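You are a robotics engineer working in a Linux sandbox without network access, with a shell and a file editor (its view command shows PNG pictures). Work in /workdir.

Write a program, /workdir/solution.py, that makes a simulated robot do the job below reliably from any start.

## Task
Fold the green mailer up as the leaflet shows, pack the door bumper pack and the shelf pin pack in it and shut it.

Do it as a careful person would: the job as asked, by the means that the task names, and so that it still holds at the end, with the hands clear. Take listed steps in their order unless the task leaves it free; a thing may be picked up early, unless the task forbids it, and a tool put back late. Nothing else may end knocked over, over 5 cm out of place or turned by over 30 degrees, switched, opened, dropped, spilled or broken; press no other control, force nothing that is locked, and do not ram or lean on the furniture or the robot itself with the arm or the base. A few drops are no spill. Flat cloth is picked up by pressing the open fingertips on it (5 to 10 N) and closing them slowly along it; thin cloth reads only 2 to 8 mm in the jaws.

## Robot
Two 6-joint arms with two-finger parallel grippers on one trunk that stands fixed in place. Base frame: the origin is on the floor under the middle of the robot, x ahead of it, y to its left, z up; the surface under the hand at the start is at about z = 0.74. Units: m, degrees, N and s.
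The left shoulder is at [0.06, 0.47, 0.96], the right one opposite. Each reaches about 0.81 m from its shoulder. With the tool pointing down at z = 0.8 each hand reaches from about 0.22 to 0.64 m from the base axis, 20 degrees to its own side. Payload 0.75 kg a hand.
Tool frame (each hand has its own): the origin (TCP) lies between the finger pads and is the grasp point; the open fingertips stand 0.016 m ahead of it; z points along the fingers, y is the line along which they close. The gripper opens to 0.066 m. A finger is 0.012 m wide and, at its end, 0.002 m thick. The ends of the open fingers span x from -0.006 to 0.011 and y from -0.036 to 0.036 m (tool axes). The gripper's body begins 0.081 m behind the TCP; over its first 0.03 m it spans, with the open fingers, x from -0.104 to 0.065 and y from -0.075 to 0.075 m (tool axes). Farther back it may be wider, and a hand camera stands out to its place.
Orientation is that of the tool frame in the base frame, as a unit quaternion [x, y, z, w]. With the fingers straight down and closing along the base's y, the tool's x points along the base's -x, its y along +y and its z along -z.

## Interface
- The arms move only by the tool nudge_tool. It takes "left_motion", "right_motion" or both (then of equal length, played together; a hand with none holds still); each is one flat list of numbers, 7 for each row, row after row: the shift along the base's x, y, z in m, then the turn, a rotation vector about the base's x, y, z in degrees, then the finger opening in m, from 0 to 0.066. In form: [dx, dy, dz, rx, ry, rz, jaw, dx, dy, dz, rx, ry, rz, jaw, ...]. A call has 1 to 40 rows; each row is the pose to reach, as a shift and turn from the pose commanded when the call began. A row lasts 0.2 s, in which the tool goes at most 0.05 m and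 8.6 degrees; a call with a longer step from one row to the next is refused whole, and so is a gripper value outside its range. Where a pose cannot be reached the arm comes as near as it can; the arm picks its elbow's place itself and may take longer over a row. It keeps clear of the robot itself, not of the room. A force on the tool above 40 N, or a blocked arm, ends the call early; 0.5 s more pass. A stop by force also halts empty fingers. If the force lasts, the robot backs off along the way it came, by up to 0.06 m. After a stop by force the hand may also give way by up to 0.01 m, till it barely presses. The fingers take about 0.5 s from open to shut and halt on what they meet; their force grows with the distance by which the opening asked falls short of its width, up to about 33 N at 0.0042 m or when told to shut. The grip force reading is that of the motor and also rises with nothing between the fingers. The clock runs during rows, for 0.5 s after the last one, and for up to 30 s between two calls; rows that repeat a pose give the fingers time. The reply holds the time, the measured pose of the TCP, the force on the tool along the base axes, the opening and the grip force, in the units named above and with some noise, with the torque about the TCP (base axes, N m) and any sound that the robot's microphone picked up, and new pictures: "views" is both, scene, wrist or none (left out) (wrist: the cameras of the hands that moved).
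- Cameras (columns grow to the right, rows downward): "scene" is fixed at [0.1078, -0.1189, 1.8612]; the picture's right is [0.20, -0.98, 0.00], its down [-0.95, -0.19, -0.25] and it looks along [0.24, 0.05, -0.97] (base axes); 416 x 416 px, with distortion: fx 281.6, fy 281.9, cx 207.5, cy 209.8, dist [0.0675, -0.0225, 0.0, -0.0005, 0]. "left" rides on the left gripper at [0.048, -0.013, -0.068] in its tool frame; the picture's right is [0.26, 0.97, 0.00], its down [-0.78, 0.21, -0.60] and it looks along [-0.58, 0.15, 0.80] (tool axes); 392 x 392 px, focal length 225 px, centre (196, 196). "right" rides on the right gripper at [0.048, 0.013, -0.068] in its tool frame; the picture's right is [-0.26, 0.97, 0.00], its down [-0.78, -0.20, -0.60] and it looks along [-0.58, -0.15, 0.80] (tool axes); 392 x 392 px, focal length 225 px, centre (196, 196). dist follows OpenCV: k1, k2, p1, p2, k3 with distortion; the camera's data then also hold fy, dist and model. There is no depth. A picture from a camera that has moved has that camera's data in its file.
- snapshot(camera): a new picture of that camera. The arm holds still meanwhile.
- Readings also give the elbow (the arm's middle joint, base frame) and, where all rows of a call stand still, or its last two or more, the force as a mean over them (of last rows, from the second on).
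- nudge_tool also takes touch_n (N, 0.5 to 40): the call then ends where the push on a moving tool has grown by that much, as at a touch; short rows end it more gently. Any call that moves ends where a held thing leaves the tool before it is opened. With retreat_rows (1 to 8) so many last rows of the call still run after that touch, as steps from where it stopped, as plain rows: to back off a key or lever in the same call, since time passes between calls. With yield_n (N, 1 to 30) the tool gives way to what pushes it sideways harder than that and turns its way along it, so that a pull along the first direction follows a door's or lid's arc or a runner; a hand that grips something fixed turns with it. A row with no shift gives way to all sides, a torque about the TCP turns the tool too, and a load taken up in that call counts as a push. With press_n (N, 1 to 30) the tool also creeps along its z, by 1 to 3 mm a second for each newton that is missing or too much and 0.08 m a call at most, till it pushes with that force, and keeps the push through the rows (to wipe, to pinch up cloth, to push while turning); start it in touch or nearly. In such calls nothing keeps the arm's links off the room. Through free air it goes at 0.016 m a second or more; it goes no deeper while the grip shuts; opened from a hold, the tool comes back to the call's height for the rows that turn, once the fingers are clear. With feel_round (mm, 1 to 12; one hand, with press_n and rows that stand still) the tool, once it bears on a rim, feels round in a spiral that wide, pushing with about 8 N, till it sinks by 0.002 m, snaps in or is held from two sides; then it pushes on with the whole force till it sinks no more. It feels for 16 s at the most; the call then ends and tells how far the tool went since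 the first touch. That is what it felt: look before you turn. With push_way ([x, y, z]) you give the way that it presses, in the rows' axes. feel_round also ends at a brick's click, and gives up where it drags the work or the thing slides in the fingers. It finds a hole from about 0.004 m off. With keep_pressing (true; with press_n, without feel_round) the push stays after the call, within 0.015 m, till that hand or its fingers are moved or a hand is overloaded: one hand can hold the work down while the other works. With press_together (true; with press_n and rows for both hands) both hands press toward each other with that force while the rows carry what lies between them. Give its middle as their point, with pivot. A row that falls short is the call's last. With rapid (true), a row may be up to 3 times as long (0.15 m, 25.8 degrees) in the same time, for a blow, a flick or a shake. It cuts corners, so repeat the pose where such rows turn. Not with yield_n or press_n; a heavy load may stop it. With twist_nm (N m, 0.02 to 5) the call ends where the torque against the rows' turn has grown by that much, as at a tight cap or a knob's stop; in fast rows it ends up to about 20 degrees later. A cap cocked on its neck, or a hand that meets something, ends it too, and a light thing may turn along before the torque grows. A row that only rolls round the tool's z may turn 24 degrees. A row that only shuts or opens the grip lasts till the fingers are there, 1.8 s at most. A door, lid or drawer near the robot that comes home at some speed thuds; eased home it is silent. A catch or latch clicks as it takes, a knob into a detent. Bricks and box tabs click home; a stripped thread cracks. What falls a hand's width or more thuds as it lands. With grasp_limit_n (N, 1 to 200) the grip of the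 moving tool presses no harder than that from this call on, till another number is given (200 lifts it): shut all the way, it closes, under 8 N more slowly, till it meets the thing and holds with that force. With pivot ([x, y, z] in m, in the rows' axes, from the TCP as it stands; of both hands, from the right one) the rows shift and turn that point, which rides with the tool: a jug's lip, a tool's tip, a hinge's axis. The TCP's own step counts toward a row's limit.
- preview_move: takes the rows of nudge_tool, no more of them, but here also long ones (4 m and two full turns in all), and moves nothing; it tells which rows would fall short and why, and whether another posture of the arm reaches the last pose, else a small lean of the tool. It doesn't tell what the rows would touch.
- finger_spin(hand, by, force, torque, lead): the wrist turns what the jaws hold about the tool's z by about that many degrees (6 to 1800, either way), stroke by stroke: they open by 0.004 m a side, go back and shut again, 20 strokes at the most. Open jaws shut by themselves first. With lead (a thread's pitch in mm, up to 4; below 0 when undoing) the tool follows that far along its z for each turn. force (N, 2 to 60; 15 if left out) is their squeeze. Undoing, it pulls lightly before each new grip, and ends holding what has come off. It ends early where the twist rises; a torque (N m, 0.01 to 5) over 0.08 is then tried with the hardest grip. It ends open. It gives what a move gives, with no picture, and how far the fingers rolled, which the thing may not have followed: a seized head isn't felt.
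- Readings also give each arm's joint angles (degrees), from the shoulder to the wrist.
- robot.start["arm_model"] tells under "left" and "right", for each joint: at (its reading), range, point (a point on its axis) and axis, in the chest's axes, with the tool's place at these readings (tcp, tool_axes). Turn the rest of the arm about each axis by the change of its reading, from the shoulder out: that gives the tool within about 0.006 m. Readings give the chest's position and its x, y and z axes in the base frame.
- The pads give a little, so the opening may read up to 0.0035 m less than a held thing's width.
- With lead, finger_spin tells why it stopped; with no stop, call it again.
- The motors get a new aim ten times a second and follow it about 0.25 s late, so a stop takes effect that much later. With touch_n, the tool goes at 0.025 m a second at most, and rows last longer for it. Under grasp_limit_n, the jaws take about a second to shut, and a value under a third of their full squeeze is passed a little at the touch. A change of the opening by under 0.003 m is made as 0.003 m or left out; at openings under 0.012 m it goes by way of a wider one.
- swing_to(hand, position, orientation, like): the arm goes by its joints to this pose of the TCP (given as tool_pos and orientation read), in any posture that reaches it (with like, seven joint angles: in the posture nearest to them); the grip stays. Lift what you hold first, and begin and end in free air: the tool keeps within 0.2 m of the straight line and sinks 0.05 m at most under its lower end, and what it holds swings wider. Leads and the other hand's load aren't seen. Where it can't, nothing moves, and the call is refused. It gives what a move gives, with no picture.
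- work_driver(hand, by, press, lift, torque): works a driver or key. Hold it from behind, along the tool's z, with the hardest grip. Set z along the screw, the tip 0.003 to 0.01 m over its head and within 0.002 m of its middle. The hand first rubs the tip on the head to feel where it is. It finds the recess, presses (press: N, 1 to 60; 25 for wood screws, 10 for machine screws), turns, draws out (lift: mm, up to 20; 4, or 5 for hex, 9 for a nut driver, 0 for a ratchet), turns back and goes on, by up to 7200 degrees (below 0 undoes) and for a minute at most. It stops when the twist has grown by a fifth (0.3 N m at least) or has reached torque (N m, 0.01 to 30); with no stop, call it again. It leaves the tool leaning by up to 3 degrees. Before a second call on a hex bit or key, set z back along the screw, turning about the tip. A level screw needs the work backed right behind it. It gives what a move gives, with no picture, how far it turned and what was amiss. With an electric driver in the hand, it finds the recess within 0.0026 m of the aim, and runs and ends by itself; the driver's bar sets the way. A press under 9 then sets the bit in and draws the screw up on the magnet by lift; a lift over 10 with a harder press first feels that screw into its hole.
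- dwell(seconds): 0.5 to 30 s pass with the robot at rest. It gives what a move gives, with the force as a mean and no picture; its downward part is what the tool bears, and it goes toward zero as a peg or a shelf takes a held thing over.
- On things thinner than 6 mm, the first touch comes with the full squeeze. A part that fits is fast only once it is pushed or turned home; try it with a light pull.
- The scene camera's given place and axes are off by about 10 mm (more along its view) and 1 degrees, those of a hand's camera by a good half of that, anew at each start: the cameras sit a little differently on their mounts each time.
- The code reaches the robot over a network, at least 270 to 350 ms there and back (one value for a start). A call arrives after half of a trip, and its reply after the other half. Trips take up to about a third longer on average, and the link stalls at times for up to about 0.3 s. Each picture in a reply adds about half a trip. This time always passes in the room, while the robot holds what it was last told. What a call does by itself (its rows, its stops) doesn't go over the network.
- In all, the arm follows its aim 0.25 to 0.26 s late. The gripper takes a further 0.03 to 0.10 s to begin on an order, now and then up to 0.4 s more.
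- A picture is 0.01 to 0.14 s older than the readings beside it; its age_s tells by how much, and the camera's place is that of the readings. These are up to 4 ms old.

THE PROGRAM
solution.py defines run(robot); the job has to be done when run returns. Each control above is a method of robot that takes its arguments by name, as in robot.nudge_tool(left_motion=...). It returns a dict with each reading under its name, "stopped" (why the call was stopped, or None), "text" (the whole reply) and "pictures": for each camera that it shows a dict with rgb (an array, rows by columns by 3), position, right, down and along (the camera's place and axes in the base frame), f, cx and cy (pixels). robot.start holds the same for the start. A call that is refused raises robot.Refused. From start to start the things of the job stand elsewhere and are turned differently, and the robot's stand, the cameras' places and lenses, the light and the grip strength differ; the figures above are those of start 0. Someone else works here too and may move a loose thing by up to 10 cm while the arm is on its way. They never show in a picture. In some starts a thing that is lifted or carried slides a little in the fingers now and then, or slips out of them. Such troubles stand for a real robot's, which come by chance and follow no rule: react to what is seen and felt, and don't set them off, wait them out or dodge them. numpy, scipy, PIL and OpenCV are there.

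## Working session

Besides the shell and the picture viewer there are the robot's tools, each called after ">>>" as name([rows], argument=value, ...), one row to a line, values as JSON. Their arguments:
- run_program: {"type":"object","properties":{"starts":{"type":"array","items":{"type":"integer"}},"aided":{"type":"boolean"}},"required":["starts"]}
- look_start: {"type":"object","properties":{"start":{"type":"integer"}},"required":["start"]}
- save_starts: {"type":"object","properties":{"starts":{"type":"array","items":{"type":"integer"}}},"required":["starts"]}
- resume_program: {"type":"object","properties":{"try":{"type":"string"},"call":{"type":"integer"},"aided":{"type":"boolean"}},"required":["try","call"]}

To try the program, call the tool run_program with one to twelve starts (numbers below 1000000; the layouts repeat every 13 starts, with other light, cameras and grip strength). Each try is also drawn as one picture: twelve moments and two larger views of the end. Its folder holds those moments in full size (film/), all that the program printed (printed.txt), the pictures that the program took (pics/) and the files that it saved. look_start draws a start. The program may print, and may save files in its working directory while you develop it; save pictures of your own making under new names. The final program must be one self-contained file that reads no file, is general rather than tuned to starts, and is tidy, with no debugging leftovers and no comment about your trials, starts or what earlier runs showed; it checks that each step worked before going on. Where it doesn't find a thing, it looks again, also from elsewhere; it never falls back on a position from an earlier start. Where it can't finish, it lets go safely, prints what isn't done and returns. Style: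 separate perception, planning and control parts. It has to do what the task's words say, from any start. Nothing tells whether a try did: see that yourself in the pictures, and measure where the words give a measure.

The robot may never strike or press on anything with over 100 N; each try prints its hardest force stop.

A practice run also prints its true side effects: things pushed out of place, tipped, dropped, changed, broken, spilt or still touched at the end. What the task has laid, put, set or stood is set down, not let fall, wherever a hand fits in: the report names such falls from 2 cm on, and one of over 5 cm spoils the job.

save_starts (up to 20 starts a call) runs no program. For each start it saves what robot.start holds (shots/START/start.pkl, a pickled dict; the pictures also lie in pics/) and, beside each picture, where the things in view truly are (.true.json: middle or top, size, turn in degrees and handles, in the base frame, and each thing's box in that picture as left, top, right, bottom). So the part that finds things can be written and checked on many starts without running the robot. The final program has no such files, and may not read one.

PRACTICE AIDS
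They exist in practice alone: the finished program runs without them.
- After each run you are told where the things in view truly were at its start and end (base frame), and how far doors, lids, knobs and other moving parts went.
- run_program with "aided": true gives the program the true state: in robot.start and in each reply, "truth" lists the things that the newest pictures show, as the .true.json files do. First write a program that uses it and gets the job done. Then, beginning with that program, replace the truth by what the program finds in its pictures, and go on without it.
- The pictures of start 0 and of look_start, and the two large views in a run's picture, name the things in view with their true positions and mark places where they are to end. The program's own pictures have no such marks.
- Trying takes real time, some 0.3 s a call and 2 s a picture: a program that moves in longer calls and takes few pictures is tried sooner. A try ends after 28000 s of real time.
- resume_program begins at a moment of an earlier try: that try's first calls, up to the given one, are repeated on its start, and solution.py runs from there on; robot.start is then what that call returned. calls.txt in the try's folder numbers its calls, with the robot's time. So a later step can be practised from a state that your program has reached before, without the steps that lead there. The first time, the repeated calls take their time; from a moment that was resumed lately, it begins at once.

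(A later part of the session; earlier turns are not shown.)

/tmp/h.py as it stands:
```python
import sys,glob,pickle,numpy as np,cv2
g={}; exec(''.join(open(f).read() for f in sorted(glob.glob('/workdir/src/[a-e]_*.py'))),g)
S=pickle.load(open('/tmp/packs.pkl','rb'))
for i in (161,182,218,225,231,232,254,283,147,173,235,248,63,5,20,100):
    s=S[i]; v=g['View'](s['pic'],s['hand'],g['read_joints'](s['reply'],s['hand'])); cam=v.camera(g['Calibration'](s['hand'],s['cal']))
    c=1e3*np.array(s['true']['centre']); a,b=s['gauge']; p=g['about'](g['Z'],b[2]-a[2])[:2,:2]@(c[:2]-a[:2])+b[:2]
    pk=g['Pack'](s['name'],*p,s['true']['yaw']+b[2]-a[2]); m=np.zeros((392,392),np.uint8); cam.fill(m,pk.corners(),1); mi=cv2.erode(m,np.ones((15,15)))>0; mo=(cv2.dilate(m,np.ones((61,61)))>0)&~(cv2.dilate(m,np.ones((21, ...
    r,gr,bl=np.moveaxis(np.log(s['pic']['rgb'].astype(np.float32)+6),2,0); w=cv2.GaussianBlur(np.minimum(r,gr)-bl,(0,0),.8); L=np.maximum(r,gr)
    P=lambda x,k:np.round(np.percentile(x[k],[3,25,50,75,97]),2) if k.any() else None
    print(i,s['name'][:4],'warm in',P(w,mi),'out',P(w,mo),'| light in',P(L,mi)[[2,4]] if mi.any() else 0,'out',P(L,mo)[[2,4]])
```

```bash
cd /workdir; sed -n 1,300p src/g_job.py
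```

```text
# ======================================================================= the job

class Job:
    """Goes through the leaflet's steps; each is done, looked at, and done again where it has not worked."""

    def __init__(self, robot):
        self.hands, self.mailer, self.packs = Hands(robot), None, dict.fromkeys(HANDS)
        self.unhidden, self.bent, self.clicks = dict.fromkeys(HANDS, 1), {}, dict.fromkeys(HANDS, 0)
        self.views, self.laden, self.set_down, self.lid_home = [], None, set(), False

    def steps(self):
        return [('find the mailer', self.survey), ('clear the packs away', self.park_packs),
                ('bring the blank within reach', self.place_blank), ('fold the front wall', self.front_wall),
                ('fold the back wall', self.back_wall), ('fold the ears in', self.ears),
                ('fold the outer side walls', self.outer_walls), ('lock the right side wall', lambda: self.side('right')),
                ('lock the left side wall', lambda: self.side('left')), ('fold the tuck flap', self.tuck),
                ('fold the wings', self.wings), ('put the packs in', self.pack), ('shut the lid', self.shut)]

    def achieve(self, done, act, *parts, tries=4):
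        """Acts and looks, at those parts above all, until it is done."""
        for _ in range(tries):
            if done():
                return
            try:
                act()
            except Trouble as trouble:
                print('Backing off, as', trouble)
                self.let_go()
            self.look(*parts)
        if not done():
            raise Trouble('it did not work in %d tries' % tries)

    def let_go(self):
        """Frees both hands; a pack is set down first."""
        hands = self.hands
        for hand in sorted(HANDS, key=lambda hand: hands[hand].push[2] < -15):
            laden = hand == self.laden
            hands.back_off(hand, 0 if laden or hands[hand].opening < 1 else OPEN, PACK_GRIP if laden else FULL_GRIP)
        if self.laden:
            self.set_aside(self.laden)

    # ------------------------------------------------------------------- looking

    def view(self, hand):
        view = self.hands.view(hand)
        view.clear *= self.unhidden[hand]
        return view

    def views_from(self, goals):
        self.hands.travel(goals)
        return [self.view(hand) for hand in goals]

    def survey(self):
        """Looks at the flat blank from many sides, which also tells how arms and cameras truly stand."""
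        hands = self.hands
        for height in (990, 1030, 960):
            views = self.views_from({hand: Goal(np.array([340, 40, height]) + 240 * outward(hand), DOWN, OPEN) for hand in HANDS})
            for poses in zip(*(SURVEY[hand] for hand in HANDS)):
                views += self.views_from({hand: Goal(*hands[hand].calibration.tip(np.radians(q))) for hand, q in zip(HANDS, poses)})
            self.unhidden = {hand: beside_fingers([view for view in views if view.hand == hand]) for hand in HANDS}
            for view in views:
                view.clear *= self.unhidden[view.hand]
            rough = find_blank(views, hands.calibrations())
            if rough is None:
                continue
            calibrations, self.mailer, scatter = calibrate(views[2:], rough)
            if (scatter > 8).sum() <= 2:
                for hand in HANDS:
                    hands[hand].calibration = calibrations[hand]
                    self.packs[hand] = find_pack(PACK_OF[hand], views, calibrations)
                return self.look()
        raise Trouble('the flat blank is not to be made out')

    def look(self, *parts):
        """Both hands go up and see how the mailer lies; those parts may stand in any way."""
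        calibrations, choices = self.hands.calibrations(), [shapes(part) for part in parts]
        shade = 0.05 * self.mailer.fixed('front') + 0.05 * (self.mailer['lid'] > 60)
        for distance, tolerated in ((360, 0.2), (385, 0.2), (420, 0.28), (360, 0.35)):
            views = self.views_from({hand: self.hands.reachable(hand, overviews(self.mailer, hand, distance)) for hand in HANDS})
            seen = track(views, calibrations, self.mailer, choices)
            if seen[1] > 0.2 + shade:
                seen = min(seen, track(views, calibrations, search(views, calibrations, self.mailer), choices), key=lambda fit: fit[1])
            if seen[1] < tolerated + shade:
                shift, self.mailer, self.views = self.mailer.away(seen[0].place), seen[0], views
                if shift < 50:
                    return
            elif distance == 385:
                choices += [shapes(part) for part in ('back', 'front') if part not in parts and not self.mailer.fixed(part)]
        raise Trouble('the mailer is not to be made out')

    def glance(self, hand, flap):
        """A look at a flap on the table, with that hand's camera from where it is."""
        choices = [[{hand + ' outer': angle} for angle in (0, 4, 8, 12)]] * flap.endswith('inner')
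        choices += [[{flap: angle} for angle in (0, 10, 20, 30)]]
        mailer, misfit = track([self.view(hand)], self.hands.calibrations(), self.mailer, choices, 3)
        if misfit > 0.4 or self.mailer.away(mailer.place) > 15:
            raise Trouble('the mailer is not where it was')
        self.mailer = mailer

    def seek_pack(self, hand):
        """Looks closely at the hand's pack: at its last place, wherever a camera glimpses it, or all over the table."""
        hands, name = self.hands, PACK_OF[hand]
        last = self.packs[hand].foot if self.packs[hand] else glimpse(name, [hands.scene()])
        for spot, distance in [(last, CLOSE)] * (last is not None) + [(spot, FAR) for spot in search_spots(hand)]:
            for _ in range(4):
                away = self.mailer.away(spot)
                views = self.views_from({hand: hands.reachable(hand, close_ups(hand, spot, FAR if away < 200 else distance))})
                pack = (self.mailer.holds(spot, 110) and find_fallen(name, views + self.views, hands.calibrations(), self.mailer)
                        or find_pack(name, views, hands.calibrations(), TABLE + CARD * (away < 90)))
                if pack and distance == CLOSE and np.linalg.norm(pack.foot - spot) < 45:
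                    self.packs[hand] = pack
                    return pack
                spot, distance = pack.foot if pack else glimpse(name, views + [hands.scene()]), CLOSE
                if spot is None:
                    break
        raise Trouble('the %s is not to be seen' % name)

    # ------------------------------------------------------------------- the packs

    def slide(self, hand, pack):
        """A pack that is slid in the box would take the box along, so the other hand holds that."""
        hands, holders = self.hands, [OTHER[hand]] * bool(pack.flat and self.mailer.holds(pack.foot))
        start, press, end = hands.reachable(hand, pack_slides(self.mailer, pack, hand), 100)
        for holder in holders:
            hands.press({holder: side_press(self.mailer, holder)}, 15, 70)
        hands.approach({hand: start})
        hands.move({hand: [start, press]}, 3)
        hands.move({hand: [end]}, 7)
        hands.withdraw([hand] + holders, 100 * Z)
        self.packs[hand] = Pack(pack.name, *end.tip[:2], pack.yaw)

    def pick_up(self, hand):
        """Takes the hand's pack by its long sides and lifts it a little. One that the fingers cannot get at is slid
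        instead. Gives whether the hand has it."""
        hands, pack, grasp = self.hands, self.seek_pack(hand), None
        if graspable(self.mailer, pack, hand):
            with suppress(Trouble):
                grasp = hands.reachable(hand, pack_grasps(self.mailer, pack, hand), 70)
        if grasp is None:
            self.slide(hand, pack)
            return False
        now = find_pack(pack.name, self.views_from({hand: grasp.shifted(70 * Z)}), hands.calibrations(), pack.foot[2])
        if now is None or np.linalg.norm(now.foot - pack.foot) > 12 or abs(wrap(now.yaw - pack.yaw, 180)) > 15:
            raise Trouble('the %s is no longer where it was' % pack.name)
        hands.descend({hand: grasp}, 18)
        hands.move({hand: [grasp]}, 6, free=True)
        hands.move({hand: [Goal(jaw=0)] + [Goal()] * 5}, grasp_limit_n=PACK_GRIP)
        self.laden = hand
        self.check_hold(hand)
        hands.move({hand: [Goal(grasp.tip + 16 * Z)]}, 8)
        return True

    def check_hold(self, hand):
        if abs(self.hands[hand].opening + 1 - Pack.SIZES[PACK_OF[hand]][1]) > 5:
            self.laden = None
            raise Trouble('the %s is not between the fingers' % PACK_OF[hand])

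    def put_down(self, hand, goal, play):
        """Lowers the pack to the goal, opens by `play` and goes up."""
        hands = self.hands
        self.check_hold(hand)
        hands.move({hand: [goal.shifted(8 * Z)]}, 15, free=True)
        self.check_hold(hand)
        hands.move({hand: [goal, Goal(), Goal(jaw=min(hands[hand].opening + play, OPEN)), Goal(), Goal()]}, 3)
        self.laden = None
        hands.withdraw([hand], 115 * Z, grasp_limit_n=FULL_GRIP)

    def set_aside(self, hand):
        """Takes the pack to its place at the side of the table."""
        hands, goal = self.hands, Goal(np.r_[PARKING[hand], TABLE + GRASP_HEIGHT], leaning(X, GRASP_LEAN, -X))
        hands.travel({hand: goal.shifted((hands[hand].aimed()[0] - goal.tip) * Z)})
        self.put_down(hand, goal, 20)
        self.packs[hand] = Pack(PACK_OF[hand], *PARKING[hand], 0)

    def park_packs(self):
        """Makes room for the blank's side flaps and for the hands."""
        for hand in HANDS:
            def clear():
                pack = self.packs[hand] or self.seek_pack(hand)
                return ((pack.corners()[:, :2] - PARKING[hand]) @ outward(hand)[:2]).min() > -65

            def park():
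                if self.pick_up(hand):
                    self.set_aside(hand)
            self.achieve(clear, park, tries=8)

    def pack(self):
        """A pack that falls into the box is taken up again and set down; failing that, it must do as it lies."""
        for hand in HANDS:
            try:
                self.achieve(lambda: self.lies_in_box(hand) and hand in self.set_down, lambda: self.put_in(hand), tries=9)
            except Trouble:
                if not self.lies_in_box(hand):
                    raise
                print('The %s is in the box, but it fell in.' % PACK_OF[hand])

    def lies_in_box(self, hand):
        pack = find_fallen(PACK_OF[hand], self.views, self.hands.calibrations(), self.mailer)
        if pack and self.mailer.holds(pack.foot, 110):
            self.packs[hand] = pack
        return pack is not None and in_box(self.mailer, pack, hand)

    def put_in(self, hand):
        self.bring_to(PACKING_PLACE, 25)
        if self.pick_up(hand):
            route = pack_route(self.mailer, self.packs[hand], hand)
            self.set_down.discard(hand)
            self.hands.travel({hand: route[0]})
            self.check_hold(hand)
            self.hands.move({hand: route}, 20, free=True)
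            self.put_down(hand, pack_place(self.mailer, hand), 9)
            self.set_down.add(hand)

    # ------------------------------------------------------------------- moving the mailer

    def bring_to(self, place, slack):
        """Sees to it that the mailer lies within `slack` of that place."""
        move = self.drag if self.mailer['front'] < 60 else self.carry
        self.achieve(lambda: self.mailer.off(place) < slack, lambda: move(place), tries=6)

    def drag(self, place):
        """Slides the flat blank under two fingertips."""
        hands, route = self.hands, drag_route(self.mailer, place)
        ways = {hand: hands.reachable(hand, drag_ways(route, hand), 100) for hand in HANDS}
        hands.press({hand: way[0] for hand, way in ways.items()}, DRAG_FORCE)
        self.mailer = self.mailer.placed(*place)
        hands.move(ways, 12)
        hands.move({hand: [way[-1].shifted(-0.7 * hands[hand].miss() * (1, 1, 0))] for hand, way in ways.items()})
        hands.withdraw(HANDS, 100 * Z)

    def carry(self, place):
        """Takes the mailer by its front wall, which is lifted a little."""
        hands, mailer = self.hands, self.mailer
        hand = 'left' if mailer.y + place[1] > -20 else 'right'
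        hands.approach({hand: wall_pinch(mailer, hand, 30)}, 80, 0)
        hands.move({hand: [Goal(jaw=0)] + [Goal()] * 3})
        self.check_pinch(hand)
        offset = (hands[hand].now()[0] - wall_pinch(mailer, hand).tip) * (0, 0, 1)
        self.mailer = mailer.placed(*place)
        hands.move({hand: [wall_pinch(mailer, hand).shifted(offset + 5 * Z), wall_pinch(self.mailer, hand).shifted(offset + 5 * Z)]}, 12, free=True)
        hands.move({hand: [wall_pinch(self.mailer, hand).shifted(offset + Z), Goal(), Goal(jaw=24), Goal(), Goal()]})
        hands.withdraw([hand], 90 * Z)

    def place_blank(self):
        self.bring_to(WALL_PLACE, 14)

    # ------------------------------------------------------------------- folding

    def hold(self, hand, pose, above=100.0):
        self.hands.press({hand: holding(self.mailer, *pose)}, HOLD_FORCE, above)

    def check_pinch(self, hand):
        if not 0.8 < self.hands[hand].opening < 6:
            raise Trouble('the card is not between the fingers')

    def top(self, name):
        return overfold(name, self.bent.get(name), self.mailer[name])

    def scoop(self, hand, holder, *flap):
        """With the other hand holding the card in line, raises a flap's edge off the table."""
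        hands = self.hands
        self.hold(OTHER[hand], holder)
        hands.approach({hand: Scoop(self.mailer, *flap).start()}, 90, 20)
        for _ in range(6):
            self.glance(hand, flap[0])
            scoop = Scoop(self.mailer, *flap)
            if scoop.gap > 7:
                return scoop
            hands.move({hand: [scoop.start().shifted(5 * Z)]}, 7, free=True)
            hands.move({hand: [scoop.start(), Goal(push=-3 * Z), Goal()]}, 2)
            hands.move({hand: scoop.engage(), OTHER[hand]: [Goal(push=6 * scoop.flap.out - HOLD_FORCE * Z)]}, 1.5)
            hands.move({hand: scoop.lift()}, 14)
            hands.move({OTHER[hand]: [Goal(push=-HOLD_FORCE * Z)]})
        raise Trouble('the %s does not come off the table' % flap[0])

    def front_wall(self):
        self.achieve(lambda: self.mailer['front'] > 80, self.raise_front, 'front', 'left front ear', 'right front ear')

    def raise_front(self):
        hands, top, angle = self.hands, self.top('front'), self.mailer['front']
        self.bring_to(WALL_PLACE, 16)
        flap = ('front', 30, self.mailer.right)
        if angle < 35:
            scoop = self.scoop('right', FRONT_HOLD, *flap)
            way = scoop.under(SCOOP_LEAN) + scoop.overfolding(10, top)
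        else:
            self.hold('left', FRONT_HOLD)
            scoop = Scoop(self.mailer, *flap)
            way = scoop.overfolding(angle - 15, top)
            hands.approach({'right': Goal(way[0].tip, way[0].axes, way[0].jaw)}, 90)
        hands.move({'right': way}, 7)
        hands.insist('right')
        hands.dwell(5)
        self.bent['front'] = top
        self.note('held', 'right')
        back = scoop.overfolding(70, top)
        hands.move({'right': [Goal(back[-4].tip), Goal(back[0].tip, push=0 * Z), Goal(back[0].tip + 12 * scoop.flap.out)]}, 10)
        hands.withdraw(HANDS, 80 * Z)
        self.mailer = self.mailer.folded({'front': 88, 'left front ear': -26, 'right front ear': -26})
```

```bash
cd /workdir; sed -n 301,600p src/g_job.py
```

```text
    def back_wall(self):
        self.achieve(lambda: self.mailer['back'] > 73 and self.mailer['lid'] < -20, self.raise_back,
                     'back', 'left back ear', 'right back ear')

    def take_wing(self, top):
        """Gets the left wing between the fingers and the other hand on the base. Gives the stages of the way up."""
        hands = self.hands
        if self.mailer['back'] < 7:
            scoop = self.scoop('left', LID_HOLD, 'left wing', 198, -self.mailer.back)
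            stages = crank_stages(0, top)
            hands.move({'left': scoop.under(40) + [scoop.bending(scoop.flap.bent(8), 20, 14, 45)] + wing_entry(self.mailer, 'left', stages[0])}, 6)
            hands.withdraw(['right'], 30 * Z)
            self.hold('right', CRANK_HOLD, 75)
        else:
            self.hold('right', CRANK_HOLD)
            stages = crank_stages(self.mailer['back'], top)
            stages[0][1] = self.mailer['lid']
            way = under_wing(self.mailer, 'left', stages[0])
            hands.approach({'left': way[0]}, 90, 0)
            hands.move({'left': way + wing_entry(self.mailer, 'left', stages[0])}, 6)
        self.check_pinch('left')
        return stages

    def raise_back(self):
        """The lid, held by its wing, cranks the back wall up and over while it stays leaning back itself."""
        hands, top = self.hands, self.top('back')
        self.bring_to(LID_PLACE, 10)
        stages, mailer = self.take_wing(top), self.mailer
        hands.move({'left': [crank(mailer, 'left', *stage) for stage in stages[1:] if stage[0] <= 120]}, 8)
        self.check_pinch('left')
        hands.withdraw(['right'], mailer.way(30, -20, 110))
        self.hold('right', FLAP_HOLD)
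        hands.move({'left': [crank(mailer, 'left', *stage) for stage in stages if stage[0] > 120]}, 8)
        hands.dwell(3)
        hands.insist('left', 1)
        hands.dwell(4)
        self.check_pinch('left')
        self.bent['back'] = top
        self.note('held', 'left', HANDS)
        rest = (88, -38, 0, 20)
        hands.move({'left': [wing_pinch(mailer, 'left', *stage, push=share * hands['left'].push) for *stage, share in
                             between([(*stages[-1], 1), (125, -51, 0, 24, 0.6), (*rest, 0)], 7)]}, 10)
        hands.move({'left': [Goal(jaw=40), Goal(), Goal(), wing_pinch(mailer, 'left', *rest, depth=85)]}, 15)
        hands.withdraw(HANDS, 80 * Z)
        self.mailer = mailer.folded({'back': 86, 'lid': -37, 'left wing': 5, 'left back ear': -25, 'right back ear': -25})

    def ears(self):
        for hand in HANDS:
            names = ['%s %s ear' % (hand, wall) for wall in ('back', 'front')]
            left_open = lambda: [name for name in names if self.mailer[name] < 85.5 and self.top(name) > self.bent.get(name, 0) + 2
                                 or self.mailer[name] < 78]
            self.achieve(lambda: not left_open(), lambda: self.push_ears(hand, left_open()), *names)

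    def push_ears(self, hand, names):
        hands = self.hands
        self.bring_to(BOX_PLACE, 9)
        self.hold(OTHER[hand], ASIDE[OTHER[hand]])
        for name in names:
            wall, top = name.split()[1], self.top(name)
            way = ear_way(self.mailer, hand, wall, top)
            hands.approach({hand: way[0]}, 90)
            hands.move({hand: way}, 9)
            hands.dwell(6)
            self.bent[name] = top
            hands.move({hand: [ear_push(self.mailer, hand, wall, *row) for row in between([(top, 1), (88, 0), (60, 0)], 4)]}, 15)
            hands.withdraw([hand], self.mailer.way(SIDE[hand] * 20, 0, 70))
            self.mailer = self.mailer.folded({name: 90})
        hands.withdraw([OTHER[hand]], 90 * Z)

    def outer_walls(self):
        for hand in HANDS:
            self.achieve(lambda: self.mailer[hand + ' outer'] > 30, lambda: self.raise_side(hand), hand + ' side')

    def raise_side(self, hand):
        hands = self.hands
        self.bring_to(BOX_PLACE, 15)
        scoop = self.scoop(hand, LOCK_HOLD[OTHER[hand]], hand + ' inner', 8, -self.mailer.back)
        way = [scoop.bending(side_folded(self.mailer, hand, outer, over).frame(hand + ' inner'), over / 2, depth, lean)
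               for outer, over, depth, lean in between(SIDE_RISE, 5)]
        hands.move({hand: scoop.under(36) + way}, 9)
        hands.dwell(3)
        hands.move({hand: [Goal(way[-4].tip), Goal(way[11].tip, push=0 * Z), Goal(way[10].tip + 25 * scoop.flap.out)]}, 15)
        hands.withdraw(HANDS, 100 * Z)
        self.mailer = side_folded(self.mailer, hand, 46, 16)

    def side(self, hand):
        """The inner wall's tabs click into the base; without a click, a wall that stays down after all tries must do."""
        def go_on():
            before = self.hands.clicks
            (self.press_side if self.mailer.locked(hand) else self.lock_side)(hand)
            self.clicks[hand] += self.hands.clicks - before
        try:
            self.achieve(lambda: self.mailer.locked(hand) and self.clicks[hand] >= 2, go_on, hand + ' side', tries=5)
        except Trouble:
            if not self.mailer.locked(hand):
                raise
            print('The %s inner wall is down, but only %d of its 2 tabs clicked.' % (hand, self.clicks[hand]))

    def press_ear(self, hand, wall):
        """Bears on an ear's top edge, so that its wall stands upright."""
        self.hands.approach({hand: ear_press(self.mailer, hand, wall, 0, 0)}, 80, 5)
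        self.hands.move({hand: [ear_press(self.mailer, hand, wall, *row) for row in between([(0, 0), (0, 3), (1, 6)], 6)]}, 4)

    def straighten(self, hand):
        """Front and back wall sag outward, and their ears then stand too high for the side wall to go over them."""
        ears = [(side, wall) for wall in ('front', 'back') for side in HANDS
                if self.mailer['%s %s ear' % (side, wall)] > 96 and self.mailer.over(side) < 55
                or side != hand and self.mailer[wall] < (88 if wall == 'front' else 82)]
        for side, wall in ears:
            name = '%s %s ear' % (side, wall)
            self.press_ear(side, wall)
            self.hands.dwell(6)
            self.hands.withdraw([side], 110 * Z)
            self.mailer = self.mailer.folded({wall: 90, name: min(self.mailer[name], 91)})
        if ears:
            self.look()

    def lock_side(self, hand):
        hands, holder = self.hands, OTHER[hand]
        self.bring_to(BOX_PLACE, 15)
        if not self.mailer.locked(holder):
            self.straighten(hand)
        mailer, (up, down) = self.mailer, side_ways(self.mailer, hand)
        self.clicks[hand], clicks = 0, hands.clicks + 2
        self.hold(holder, LOCK_HOLD[holder])
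        hands.approach({hand: Goal(up[0].tip, up[0].axes, up[0].jaw)}, 70, 8)
        hands.move({hand: up}, 8)
        self.note('up', hand, HANDS)
        hands.withdraw([holder], 90 * Z)
        if not mailer.locked(holder):
            self.mailer = mailer.folded({'back': max(mailer['back'] - 2, 80)})
        self.press_ear(holder, 'back')
        hands.move({hand: down}, 8)
        hands.dwell(3)
        self.note('over', hand, HANDS)
        self.squeeze(hand, down[-1])
        self.seat(hand, clicks)
        hands.move({hand: [Goal(axes=wall_grip(mailer, hand, 0).axes, push=0 * Z)]
                    + [Goal(jaw=jaw) for jaw in (14, 20, 30, 30, 30, 30)]}, grasp_limit_n=FULL_GRIP)
        self.mailer = mailer.folded({hand + ' outer': 90, hand + ' top': 81, hand + ' inner': 99, 'front': 90.5, 'back': 89})
        if hands.clicks < clicks:
            self.mailer = side_folded(mailer, hand, 52, 105)
            hands.move({hand: sum(side_ways(self.mailer, hand), [])[::-1]}, 12)
        hands.withdraw([hand], 100 * Z)
        hands.withdraw([holder], 90 * Z)

    def squeeze(self, hand, start):
        """Shuts the fingers on the doubled side wall, till its tabs stand over their slots."""
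        hands = self.hands
        for lean in (7, 10, 13):
            hands.move({hand: side_squeeze(self.mailer, hand, start, hands[hand].now()[0][2] + 1, lean)}, 8)
            self.note('shut', hand, HANDS)
            if 6 < hands[hand].opening < 11:
                return
            hands.move({hand: [start, Goal(), Goal()]}, 8)
        raise Trouble('the %s inner wall does not lie against the outer one' % hand)

    def seat(self, hand, clicks):
        """Bears down and rocks the wall: leaning in, the inner finger drags the tabs into their slots; leaning out, with
        a looser grip, the outer one slips after it."""
        hands = self.hands
        hands.move({hand: [Goal(push=-SEAT_FORCE * Z)] + [Goal()] * 3})
        for lean, grip in ((-5, SEAT_GRIP), (5, FULL_GRIP)) * 7:
            aim, height = hands[hand].aimed()[0], hands[hand].now()[0][2]
            if hands.clicks >= clicks or height < TABLE + 5.5:
                return
            spot = np.r_[aim[:2], max(height, aim[2] - 1.2)]
            hands.move({hand: [Goal(spot, wall_grip(self.mailer, hand, share * lean).axes) for share in np.linspace(-0.8, 1, 8)]
                        + [Goal()] * 4}, grasp_limit_n=grip)
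            self.note('rock %d' % lean, hand)

    def press_side(self, hand):
        """For a side wall that stays down with its tabs only in the mouths of their slots."""
        self.hands.press({hand: top_press(self.mailer, hand)}, HOLD_FORCE, 80)
        self.hands.dwell(3)
        self.note('top', hand)
        self.hands.withdraw([hand], 100 * Z)

    def tuck(self):
        self.achieve(lambda: self.mailer['tuck'] > 60, self.bend_tuck, 'lid')

    def bend_tuck(self):
        self.bring_to(BOX_PLACE, 15)
        self.hold('right', LOCK_HOLD['right'])
        lid, top = self.mailer['lid'], self.top('tuck')
        self.lead_tuck([(lid, top)], (lid, 0.59 * top), 44)
        self.bent['tuck'] = top

    def lead_tuck(self, stages, rest, jaw):
        """Takes the tuck flap from the side, leads lid and flap through those angles, and lets go where they will rest."""
        hands, mailer = self.hands, self.mailer
        start = mailer['lid'], mailer['tuck']
        hands.approach({'left': tuck_pinch(mailer, *start, -20, jaw)}, 70, 0)
        hands.move({'left': [tuck_pinch(mailer, *start), Goal(jaw=0)] + [Goal()] * 4}, 10)
        self.check_pinch('left')
        hands.move({'left': [tuck_pinch(mailer, *row) for row in between([start, *stages], 26)]}, 8)
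        hands.dwell(6)
        self.note('held', 'left', HANDS)
        hands.move({'left': [tuck_pinch(mailer, *row) for row in between([stages[-1], rest], 3)]
                    + [Goal(jaw=24), Goal(), Goal(), tuck_pinch(mailer, *rest, -75)]}, 15)
        hands.withdraw(HANDS, 90 * Z)
        self.mailer = mailer.folded({'lid': rest[0], 'tuck': rest[1]})

    def wings(self):
        names = {hand: hand + ' wing' for hand in HANDS}
        open_wings = lambda: [hand for hand, name in names.items() if self.mailer[name] < (84 if self.bent.get(name, 0) < 170 else 72)]
        self.achieve(lambda: not open_wings(), lambda: self.bend_wing(open_wings()[0]), *names.values(), tries=7)

    def bend_wing(self, hand):
        hands, name = self.hands, hand + ' wing'
        self.bring_to(BOX_PLACE, 15)
        self.hold(OTHER[hand], WING_HOLD[OTHER[hand]])
        mailer, top = self.mailer, self.top(name)
        way, way_back = wing_ways(mailer, hand, top)
        hands.approach({hand: way[0].shifted(35 * SIDE[hand] * mailer.right)}, 80, 0)
        hands.move({hand: way}, 8)
        if top > 168:
            hands.move({hand: [Goal(way[-1].tip - 4 * mailer.frame('lid').normal, jaw=0, push=0 * Z)] + [Goal()] * 7}, 8, grasp_limit_n=CARD_GRIP)
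        hands.dwell(6)
        self.bent[name] = top
        self.note('held', hand)
        hands.move({hand: way_back}, 10, grasp_limit_n=FULL_GRIP)
        hands.withdraw([hand], 75 * SIDE[hand] * mailer.right)
        hands.withdraw(HANDS, 90 * Z)
        self.mailer = mailer.folded({name: 88})

    def shut(self):
        def is_shut():
            if self.mailer['lid'] > 85:
                self.hands.dwell(10)
                self.look('lid')
            return self.mailer['lid'] > 85 and self.lid_home

        def go_on():
            lid = self.mailer['lid']
            (self.close_lid if lid < 5 else self.reopen if lid < 68 else self.press_lid)()
        self.achieve(is_shut, go_on, 'lid', tries=7)

    def close_lid(self):
        """The hand tips the lid forward, pinches the tuck flap in behind the front wall and presses the lid home."""
        hands = self.hands
        self.bring_to(PACKING_PLACE, 20)
        mailer = self.mailer
        start, upright = (mailer['lid'] - 3, mailer['tuck'], 12), (10, mailer['tuck'], 3)
        hands.press({'right': wall_press(mailer)}, 10)
        first = corner_grip(mailer, *start, 20)
        hands.approach({'left': first.shifted(-70 * mailer.right)}, 50, 0)
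        hands.move({'left': [first] + [corner_grip(mailer, *row) for row in between([start, upright], 8)] + [Goal(push=-6 * Z)]}, 8)
        hands.withdraw(['right'], mailer.way(190, -15, 120))
        self.note('lid', 'left', ['right'])
        hands.move({'left': tucking_way(mailer)}, 12, grasp_limit_n=CARD_GRIP)
        self.note('lid', 'left', ['right'])
        hands.move({'left': [corner_grip(mailer, *row) for row in between([(70, 128, 0), (72, 112, 25)], 8)]}, 8, grasp_limit_n=FULL_GRIP)
        self.press_home(74)

    def press_lid(self):
        """For a lid whose tuck flap is in the box, but not all the way."""
        lid = min(self.mailer['lid'], 84)
        self.hands.approach({'left': lid_press(self.mailer, lid)}, 70)
        self.press_home(lid)

    def press_home(self, lid):
        """Presses the lid down; the finger's height tells whether it is home, which pictures from above do not."""
        hands = self.hands
        hands.move({'left': [lid_press(self.mailer, angle) for angle in np.r_[lid:92:2, 92.5]] + [Goal(push=-12 * Z)]}, 8)
        hands.insist('left')
        hands.dwell(5)
        self.lid_home = hands['left'].now()[0][2] < lid_press(self.mailer, 89).tip[2]
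        self.note('lid %.1f' % (hands['left'].now()[0][2] - lid_press(self.mailer, 91).tip[2]), 'left', ['right'])
        hands.withdraw(['left'], 90 * Z)
        self.mailer = self.mailer.folded({'lid': 90, 'tuck': 90})

    def reopen(self):
        """A lid that has sprung half open is bent back, since the pinch on its crease needs it to push against the hand."""
        self.hands.press({'right': side_press(self.mailer, 'right')}, 15, 70)
        self.lead_tuck([(-48, 90)], (-26, 68), 30)
```

```bash
cd /workdir; ls runs | tail -15; R=$(ls -d runs/074*); ls $R | head; sed -n 700,760p $R/calls.txt | cut -c1-200; cat dev/f.sh; cat dev/o.py
```

```text
065_start110
065_start111
065_start112
065_start113
065_start114
065_start116
066_start109
067_start109
068_start109
069_start67
070_start67
071_start67
072_start67
073_start67
074_start67
calls.txt
ck.pkl
film
film.png
log.pkl
looks.pkl
out.txt
pics
printed.txt
solution.py
700 2095.9 s nudge_tool
701 2097.4 s nudge_tool
702 2098.8 s nudge_tool
703 2100.6 s nudge_tool
704 2109.5 s nudge_tool
705 2112.0 s nudge_tool
706 2112.3 s snapshot
707 2112.8 s snapshot
708 2119.1 s nudge_tool
709 2119.5 s snapshot
710 2124.9 s nudge_tool
711 2127.0 s nudge_tool
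712 2128.8 s nudge_tool
713 2130.7 s nudge_tool
714 2134.7 s nudge_tool
715 2137.4 s nudge_tool
716 2142.0 s nudge_tool
717 2142.3 s snapshot
718 2142.8 s snapshot
719 2149.9 s nudge_tool
720 2150.2 s snapshot
721 2155.7 s nudge_tool
722 2156.0 s snapshot
723 2157.9 s nudge_tool
724 2159.8 s nudge_tool
725 2161.8 s nudge_tool
726 2163.9 s nudge_tool
727 2165.2 s nudge_tool
728 2173.3 s nudge_tool
729 2177.1 s nudge_tool
730 2180.4 s nudge_tool
731 2182.3 s nudge_tool
732 2183.7 s nudge_tool
733 2185.4 s nudge_tool
734 2188.0 s nudge_tool
735 2190.1 s nudge_tool
736 2192.3 s nudge_tool
737 2194.6 s nudge_tool
738 2196.0 s nudge_tool
739 2197.5 s nudge_tool
740 2199.3 s nudge_tool
741 2208.2 s nudge_tool
742 2210.6 s nudge_tool
743 2211.0 s snapshot
744 2211.5 s snapshot
745 2215.3 s nudge_tool
746 2215.6 s snapshot
747 2216.0 s snapshot
748 2223.5 s nudge_tool
749 2225.3 s nudge_tool
750 2227.1 s nudge_tool
751 2228.7 s nudge_tool
752 2231.8 s nudge_tool
753 2233.9 s nudge_tool
754 2236.3 s nudge_tool
755 2242.2 s nudge_tool
756 2242.6 s snapshot
757 2243.1 s snapshot
758 2249.2 s nudge_tool
759 2249.6 s snapshot
760 2253.1 s nudge_tool
cat /workdir/runs/$1*/out.txt | sed 's/front=.*| mf/mf/; s/ lt+.*//; s/array//g' | grep -v -e " PACK " -e FALLEN3 | cut -c1-150
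# o.py RUN [from step] [to step] [w=width] [n=max lines]: compact out.txt
import sys,glob,re
a=[x for x in sys.argv[1:] if '=' not in x]; o=dict(x.split('=') for x in sys.argv[1:] if '=' in x)
lo,hi=int(a[1]) if len(a)>1 else 0,int(a[2]) if len(a)>2 else 99
for r in sorted(glob.glob('/workdir/runs/%s*'%a[0])):
    print('#',r.split('/')[-1]); step=0; seen={}; out=[]; prev={}
    for l in open(r+'/out.txt'):
        l=' '.join(l.split())
        if l.startswith('cal'): continue
        m=re.match(r'== step (\d+) .* call (\d+)',l)
        if m: step=int(m[1]); l='== %s c%s'%(m[1],m[2])
        l=re.sub(r' [lr][ti][+-]\d+| [lr][oti]=90\.0','',l).replace('(array(','').replace('])',']').replace('.,',',').replace('. ',' ').replace('.]',']')
        if l.startswith('sound'): l='sound %s %s'%(l.split()[1],l.split('heard:')[-1])
        if '@' in l and 'full' not in o:
            kind='S' if re.match(r'\d+ S\d',l) else 'T'; p=prev.setdefault(kind,{})
            def f(m):
                k,v=m[1],float(m[2]); same=k in p and abs(p[k]-v)<(1.5 if kind=='T' else 2.5) and step>=lo
                if not same and lo<=step: p[k]=v
                return '' if same else m[0]
            l=re.sub(r' (\w+)=(-?[\d.]+)',f,l)
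        if not lo<=step<=hi and 'Trouble' not in l and 'Error' not in l: continue
        k=re.sub(r'^\d+ ','',l); seen[k]=seen.get(k,0)+1
        if seen[k]>2 or (seen[k]>1 and 'PACK' in k): continue
        if 'g' in o and not re.search(o['g'],l): continue
        out.append(l[:int(o.get('w',190))])
    n=int(o.get('n',70)); print('\n'.join(out if len(out)<=n else out[:n-3]+['...']+out[-2:]))
```

```bash
cd /workdir; cat dev/h.py; cat dev/pics.py; cat dev/ed.py; cat dev/dry.py | head -80
```

```text
# ---- development harness
import pickle as _pk, builtins as _bi, traceback as _tb, base64 as _b64, zlib as _zl
np.set_printoptions(precision=1, suppress=True, linewidth=200)
TN = lambda n: n + ' wall' if n.split()[-1] in ('front', 'back', 'outer', 'inner') else n.replace('tuck', 'tuck flap').replace('top', 'wall top').replace('wing', 'lid wing')
AB = lambda n: ''.join(w[0] for w in n.split()) if ' ' in n else n
_out, _log, _T, _ck = [], [], {}, {}
def print(*a, **k): _out.append(' '.join(str(x) for x in a))
def _truth(r): return {t['name'].replace('green mailer ', ''): t for t in r.get('truth') or []}
def _fmt(m, names=CREASES):
    if m['left top'] > 60 and m['right top'] > 60 and getattr(_job, 'quiet', 0): names = [n for n in names if n.split()[-1] not in ('ear', 'outer', 'inner')]
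    return '@%.0f %.0f %.1f ' % (m.x, m.y, m.yaw) + ' '.join(('%s=%.1f' if n.split()[-1] in ('top', 'inner', 'outer') and m[n] > 60 else '%s=%.0f') % (AB(n), m[n]) for n in names if abs(m[n]) > 1.5)
class _Spy:
    def __init__(s, robot):
        s._r = robot; s.start = robot.start; s.Refused = robot.Refused; s.n = 0; s.dry = getattr(robot, 'dry', None) is True; s.fresh = {}
        _log.append(('start', {}, robot.start, 0)); _T.update(_truth(robot.start))
    def __getattr__(s, n):
        f = getattr(s._r, n)
        def g(**kw):
            if n != 'snapshot' and '_job' in globals() and not s.dry: _ck['c%d' % s.n] = _pk.dumps(_save(_job))
            r = f(**kw); s.n += 1; _log.append((n, kw, r, s.n)); T = _truth(r); _T.update(T); s.fresh.update(T)
            for w in ('click', 'thud', 'crack', 'tear', 'snap', 'crunch'):
                if n != 'snapshot' and w in r.get('text', ''): i = r['text'].index(w); print('   sound', s.n, r['text'][max(i - 25, 0):i + 30].replace('\n', ' ')); break
            return r
        return g
def _true_mailer(m, T):
    if 'green mailer' not in _T: return m
    t = _T['green mailer']; m = m.placed(1e3 * t['centre'][0], 1e3 * t['centre'][1], t['yaw']).folded({n: T[TN(n)]['now'] for n in CREASES if TN(n) in T})
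    ks = [n for n in ('front', 'back', 'left outer', 'right outer') if TN(n) in T]
    if ks: m = m.placed(*least_squares(lambda p: np.r_[np.concatenate([m.placed(*p).frame(n).origin[:2] - 1e3 * np.array(T[TN(n)]['pivot'][:2]) for n in ks]), p[0] - m.x, p[1] - m.y, p[2] - m.yaw], [m.x, m.y, m.yaw]).x)
    a, b = getattr(_job, 'gauge', ((0, 0, 0), (0, 0, 0))); p = about(Z, b[2] - a[2])[:2, :2] @ (m.x - a[0], m.y - a[1])
    return m.placed(p[0] + b[0], p[1] + b[1], m.yaw + b[2] - a[2])
def _note(s, tag, hand=None, cams=None):
    r = s.hands.robot
    if r.dry: return
    r.fresh = {}
    for c in cams or ([hand] if hand else ['scene']): r.snapshot(camera=c)
    m = _true_mailer(s.mailer, r.fresh) if _T else s.mailer; M = np.array([m.right, m.back, Z]); tilt = r.fresh.get('green mailer', {}).get('tilt')
    print(r.n, tag, _fmt(m, [n for n in CREASES if TN(n) in r.fresh]), 'TILT%d' % tilt if tilt else '', *([] if hand is None else ['| miss', M @ s.hands[hand].miss(), 'F', M @ s.hands[hand].force, 'op %.1f' % s.hands[hand].opening]))
Job.note = _note
_track = track; _looks = []
def track(views, cals, mailer, *a, **k):
    r = _job.hands.robot
    if r.dry: return mailer, 0.1
    _looks.append(dict(n=r.n, nv=len(views), m=(mailer.x, mailer.y, mailer.yaw, mailer.angles), a=a, k=k, cal={h: c.values for h, c in cals.items()}, q=[v.q for v in views]))
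    if _T:
        t = _true_mailer(mailer, _T); _looks[-1]['true'] = (t.x, t.y, t.yaw, t.angles)
    if TRUE_EYES and _T:
        print(r.n, 'TRUE', _fmt(t)); return t, 0.1
    m, d = _track(views, cals, mailer, *a, **k)
    if _T: print(r.n, 'S%d' % len(views), _fmt(m), '| mf%.2f' % d, 'e%.1f %.1f %.1f' % (m.x - t.x, m.y - t.y, m.yaw - t.yaw), ' '.join('%s%+.0f' % (AB(n), m[n] - t[n]) for n in CREASES if abs(m[n] - t[n]) > (1.5 if n in ('front', 'back') else 3.5)))
    else: print(r.n, 'S%d' % len(views), _fmt(m), '| mf%.2f' % d)
    return m, d
_find_pack = find_pack
def find_pack(name, views, cals, *a, **k):
    p = _find_pack(name, views, cals, *a, **k); t = _T.get(name)
    if t and len(views) < 3: print(_job.hands.robot.n, 'PACK', name[:5], 'true', np.round(1e3 * np.array(t['centre'])), t['yaw'], t.get('tilt'), 'seen', p and (np.round(p.foot[:2]), round(p.yaw)))
    return p
_find_fallen = find_fallen
def find_fallen(name, views, cals, m):
    p = _find_fallen(name, views, cals, m); t = _T.get(name); M = np.array([m.right, m.back, Z])
    if t and (p or m.holds(1e3 * np.array(t['centre']), 110)): print(_job.hands.robot.n, 'FALLEN%d' % len(views), name[:5], 'true', np.round(M @ (1e3 * np.array(t['centre']) - m.at())), round(t['yaw'] - m.yaw - 90), t.get('tilt'), 'seen', p and (np.round(M @ (p.corners().mean(0) - m.at())), round(np.degrees(np.arccos(abs(p.axes[2, 2])))), 'top', np.round(M @ (p.top() - m.at()))))
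    return p
def _save(j):
    S = {h: {**j.hands[h].__dict__, 'calibration': j.hands[h].calibration.values} for h in HANDS}; m = j.mailer
    return dict(n=j.hands.robot.n, S=S, m=m and (m.x, m.y, m.yaw, m.angles), P={k: p and (*p.foot[:2], p.yaw, p.foot[2]) for k, p in j.packs.items()}, T=dict(_T), clicks=j.hands.clicks,
                X={k: v for k, v in j.__dict__.items() if k not in ('hands', 'mailer', 'packs', 'unhidden', 'views')})
def _load(j, c):
    for h in HANDS: j.hands[h].__dict__.update(c['S'][h]); j.hands[h].calibration = Calibration(h, c['S'][h]['calibration'])
    j.mailer = c['m'] and Mailer(*c['m']); j.packs = {k: p and Pack(PACK_OF[k], *p) for k, p in c['P'].items()}; j.hands.clicks = c['clicks']; j.unhidden = c['U']; j.hands.robot.n = c['n']; _T.update(c['T']); j.__dict__.update(c['X'])
def run(robot):
    global _job
    spy = _Spy(robot); c = CHECKPOINT and _pk.loads(_zl.decompress(_b64.b64decode(CHECKPOINT)))
    if c and 'left_tool_pos' not in spy.start:
        spy.start = dict(spy.start)
        for h in HANDS: spy.start.update({h + '_joint angles': np.insert(np.degrees(c['S'][h]['q']), 2, 0), h + '_tool_pos': forward(h, c['S'][h]['q'])[0] / 1e3, h + '_wrist_force': [0, 0, 0], h + '_opening': 0})
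    try:
        j = _job = Job(spy)
        if c: _load(j, c)
        if spy.dry: robot.attach(j)
        steps = j.steps(); i = FIRST
        for i, (name, step) in list(enumerate(steps))[FIRST:LAST + 1]:
            _ck[i] = _pk.dumps(_save(j)); print('== step', i, name, 'call', spy.n, 't %.0f' % j.hands.reply.get('time', 0))
            j.quiet = i > 8; step()
            if i == 0 and _T and not spy.dry: t = _true_mailer(j.mailer, _truth(spy.start)); j.gauge = (t.x, t.y, t.yaw), (j.mailer.x, j.mailer.y, j.mailer.yaw)
            if i == 0 and not spy.dry: print('cal', *[j.hands[h].calibration.values for h in HANDS], _fmt(j.mailer), [(p.foot[:2], round(p.yaw)) for p in j.packs.values() if p])
        _ck[i + 1] = _pk.dumps(_save(j)); print('== end call', spy.n, 't %.0f' % j.hands.reply.get('time', 0))
    except BaseException:
        t = _tb.format_exc(); print(" < ".join(l.strip().split("line ")[-1] for l in t.splitlines() if l.strip().startswith("File"))[-300:], t.splitlines()[-1])
    finally:
        if not spy.dry:
            _ck['fingers'] = _job.unhidden; _pk.dump(_log, open('log.pkl', 'wb')); _pk.dump(_ck, open('ck.pkl', 'wb')); _pk.dump(_looks, open('looks.pkl', 'wb')); open('out.txt', 'w').write('\n'.join(_out) + '\n')
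# pics.py RUN n[:cam] ... [s=scale] [c=cols] [z=half width of the crop round the fingertips]
import sys
exec(open('/workdir/dev/chk.py').read())
run=glob.glob('/workdir/runs/%s*'%sys.argv[1])[0]; L=pickle.load(open(run+'/log.pkl','rb')); o=dict(a.split('=') for a in sys.argv[2:] if '=' in a); ims=[]
for a in sys.argv[2:]:
    if '=' in a: continue
    for n,kw,r,i in L:
        if i==int(a):
            for h,p in r['pictures'].items():
                im=p['rgb'][...,::-1]; im=im if h=='scene' else im[::-1,::-1]; z=int(o.get('z',0))
                if h=='scene': im=im[110:290,110:290] if 'full' not in o else im
                elif z: im=im[196-z:196+z,196-z:196+z]
                im=cv2.resize(im,(392,392),interpolation=cv2.INTER_CUBIC); cv2.putText(im,'%d %s'%(i,h),(3,14),0,.5,(0,0,255),1); ims.append(im)
sheet(ims,int(o.get('c',min(4,len(ims)))),float(o.get('s',.8)))
def sub(f, a, b, n=1):
    f='/workdir/'+f; s=open(f).read(); assert s.count(a)>=1, (f,a); open(f,'w').write(s.replace(a,b) if n==0 else s.replace(a,b,n))
def cut(f, a, b, new):
    f='/workdir/'+f; s=open(f).read(); i=s.index(a); j=s.index(b,i+1) if b else len(s); open(f,'w').write(s[:i]+new+s[j:])
A,B,C,D,P,F,G='src/a_head.py src/b_arm.py src/c_mailer.py src/d_see.py src/e_plan.py src/f_ctl.py src/g_job.py'.split()
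# dry run: a robot with play that checks the rows and the clearances; eyes return what is expected
import sys,pickle,numpy as np
from scipy.spatial import cKDTree
from scipy.spatial.transform import Rotation as Rot
g={}; exec(compile(open('/workdir/solution.py').read(),'solution.py','exec'),g)
c={}; exec(open('/workdir/dev/chk.py').read(),c); H=('left','right'); N=int(sys.argv[1]) if len(sys.argv)>1 else 4
QUIET='q=1' in sys.argv; SK={}; LF=[(617,-207,570,-610),(521,-170,603,-570),(600,-70,555,-475),(529,-269,624,-681),(618,-60,555,-310),(608,-115,570,-535),(545,-150,525,-570),(430,-298,562,-673),(575,-345,620,-750),(645,-330,570,-730),(662,-90,668,-500),(640,-230,590,-630),(491,-233,557,-620)]
def skin(h,jaw):
    k=(h,round(jaw/4)*4)
    if k not in SK:
        out,names=[],[]
        for n,b in c['hand_parts'](h,k[1]).items():
            m=7 if n in('rail','body','d405','fing+','fing-') else 3; t=np.linspace(0,1,m); e=sum((x.ravel()%1==0)*1 for x in np.meshgrid(t,t,t)); P=c['_samp'](b,m)[e>=2]; out.append(P); names+=[n.strip('+-')]*len(P)
        SK[k]=np.vstack(out),np.array(names)
    return SK[k]
class Fake:
    class Refused(Exception): pass
    dry=True
    def __init__(s,n):
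        s.start=pickle.load(open(f'/workdir/shots/{n}/start.pkl','rb')); s.r=dict(s.start); s.n=0
    def attach(s,j):
        s.goal={}; pl=j.hands._play
        def play(rows,o): s.rows=rows; return pl(rows,o)
        j.hands._play=play
        s.j=j; s.q={h:j.hands[h].q for h in H}; s.p={}; s.R={}; s.jaw={h:j.hands[h].jaw for h in H}
        for h in H: s.p[h],s.R[h]=j.hands[h].command; s.put(h)
        s.off={h:j.hands[h].model[12:].copy() for h in H}
    def put(s,h):
        q=s.q[h]; p,R=g['forward'](h,q); s.r[h+'_tool_pos']=list(p/1e3); s.r[h+'_joint angles']=list(np.insert(np.degrees(q),2,0)); s.r[h+'_opening']=s.jaw[h]/1e3
    def check(s,W):
        P={}; m=s.j.mailer; m=getattr(s.j,'shape',None) or m
        def w(k,d,lim):
            if d<lim: W[k]=min(W.get(k,99),d)
        for h in H:
            tip,R=s.j.hands[h].calibration.tip(s.goal[h]); S,nm=skin(h,s.jaw[h]); A=P[h]=S@R.T+tip; hi=~np.isin(nm,['tip','fing'])
            w(h[0]+'/table',A[hi,2].min()-740,10); w(h[0]+'/PLATE',np.hypot(np.maximum(A[:,0]-160,0),np.maximum(A[:,2]-830,0)).min(),24)
            hh=A[:,2]-740; yy=A[:,1]-.15*hh; z=(yy<-40)&(hh<275)
            if z.any(): w(h[0]+'/HULL',(np.interp(yy,[-673,-298,-233,-170,-150,-60],[530,430,485,521,545,612])+.57*hh-A[:,0])[z].min(),12)
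            a,b=np.array(LF[N],float).reshape(2,2); e=(b-a)/np.linalg.norm(b-a); nn=np.array([-e[1],e[0]]); t=(A[:,:2]-a)@e; d=((A[:,:2]-a)@nn-.58*hh)*.865
            w(h[0]+'/LEAFLET',np.sqrt(np.maximum(-t,0)**2+np.maximum(t-410,0)**2+np.minimum(d,0)**2+np.maximum(hh-265,0)**2).min(),25)
            w(h[0]+'/elbow',np.degrees(s.q[h][2]),30); w(h[0]+'/elbow5',np.degrees(s.q[h][4]),19); w(h[0]+'/elbowHI',np.degrees(g['JOINT_HIGH']-s.q[h]).min(),7); w(h[0]+'/roll',180-np.degrees(np.abs(s.q[h][[3,5]]).max()),20)
            if getattr(s,'held',0)==h:
                L,Wd,Ht=g['Pack'].SIZES[g['PACK_OF'][h]]; K=np.array([(x,y,z) for x in np.linspace(-L/2,L/2,7) for y in (-Wd/2,0,Wd/2) for z in (-5,13)]); xa=g['unit'](R[:,0]*(1,1,0)); K=tip+K[:,:1]*xa+K[:,1:2]*R[:,1]+K[:,2:]*g['Z']
                for n in g['PANELS']:
                    if n!='base': w('PACK/'+g['AB'](n),c['pdist'](m,n,K).min(),12)
            if m is not None and A[:,2].min()<1010 and not QUIET:
                for n in g['PANELS']:
                    if n=='base' or m.corners(n)[:,2].max()<748: continue
                    d=c['pdist'](m,n,A); i=np.where(hi,d-6,d).argmin(); w('%s.%s/%s'%(h[0],nm[i],g['AB'](n)),d[i],10 if hi[i] else 3)
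        w('HANDS',cKDTree(P['left']).query(P['right'],distance_upper_bound=60)[0].min(),30)
    def nudge_tool(s,**kw):
        s.r=dict(s.r); s.n+=1; D=np.radians([.17,.72,.43,.25,.2,.2]); M={h:np.array(kw[h+'_motion']).reshape(-1,7) for h in H if h+'_motion' in kw}; W={}; end={}
        for h,m in M.items():
            mm=np.r_[np.zeros((1,7)),m]; dd=np.linalg.norm(np.diff(mm[:,:3],axis=0),axis=1).max(); assert dd<=.05,dd; assert 0<=m[:,6].min() and m[:,6].max()<=.066,m[:,6]
            rr=Rot.from_rotvec(mm[:,3:6],degrees=True); a=np.degrees((rr[1:]*rr[:-1].inv()).magnitude()).max(); assert a<=8.6,a
        for i in range(len(m)):
            for h,m in M.items():
                p=s.p[h]+1e3*m[i,:3]; R=Rot.from_rotvec(m[i,3:6],degrees=True).as_matrix()@s.R[h]; end[h]=p,R
                q=g['inverse'](h,p+s.off[h][:3],R@g['turn'](s.off[h][3:]),s.q[h]); q=q+g['weight_sag'](h,q); sv=s.j.hands[h]
                s.q[h]=np.clip(s.q[h],q-D,q+D); s.jaw[h]=1e3*m[i,6]
                if s.rows[h][i][4].any(): s.q[h]=s.rows[h][i][1]
            for h in H: s.goal[h]=s.rows[h][i][1] if h in M else s.j.hands[h].aim
            if i%2==0 or i==len(m)-1: s.check(W)
        for h in M:
            s.p[h],s.R[h]=end[h]; s.put(h)
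            if s.jaw[h]==0: s.r[h+'_opening']=.0083 if any(f.name in ('squeeze','seat') for f in __import__('traceback').extract_stack()) else .0018
            if s.jaw[h]==0 and kw.get('grasp_limit_n',200)==12: s.held=h
            if s.jaw[h]>0 and getattr(s,'held',0)==h: s.held=None
            if getattr(s,'held',0)==h: s.r[h+'_opening']=(44 if h=='left' else 49)/1e3
        if QUIET: W={k:v for k,v in W.items() if '.' not in k}
        if W and set(W)!=getattr(s,'W',0):
            s.W=set(W)
            import traceback; fr=[f for f in traceback.extract_stack() if f.filename=='solution.py' and (hasattr(g['Job'],f.name) or f.name=='_exp')]
            g['print']('  ',s.n,'>'.join(f.name for f in fr if f.name!='achieve'),fr[-1].line[:50] if fr[-1].line and not QUIET else '','::',' '.join('%s %.0f'%kv for kv in W.items()))
        s.r['time']+=.2*len(m)+.9; s.r['text']=''; s.r['stopped']=None; s.r['heard']='click, click' if any(f.name=='seat' for f in __import__('traceback').extract_stack()) and 'grasp_limit_n' not in kw else ''
        return s.r
    def snapshot(s,camera): return s.start
    def dwell(s,seconds): s.r['time']+=seconds; return s.r
f=Fake(N); T={t['name']:t for t in __import__('json').load(open(f'/workdir/shots/{N}/pics/000_scene.true.json'))} if 0 else None
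class V:
```

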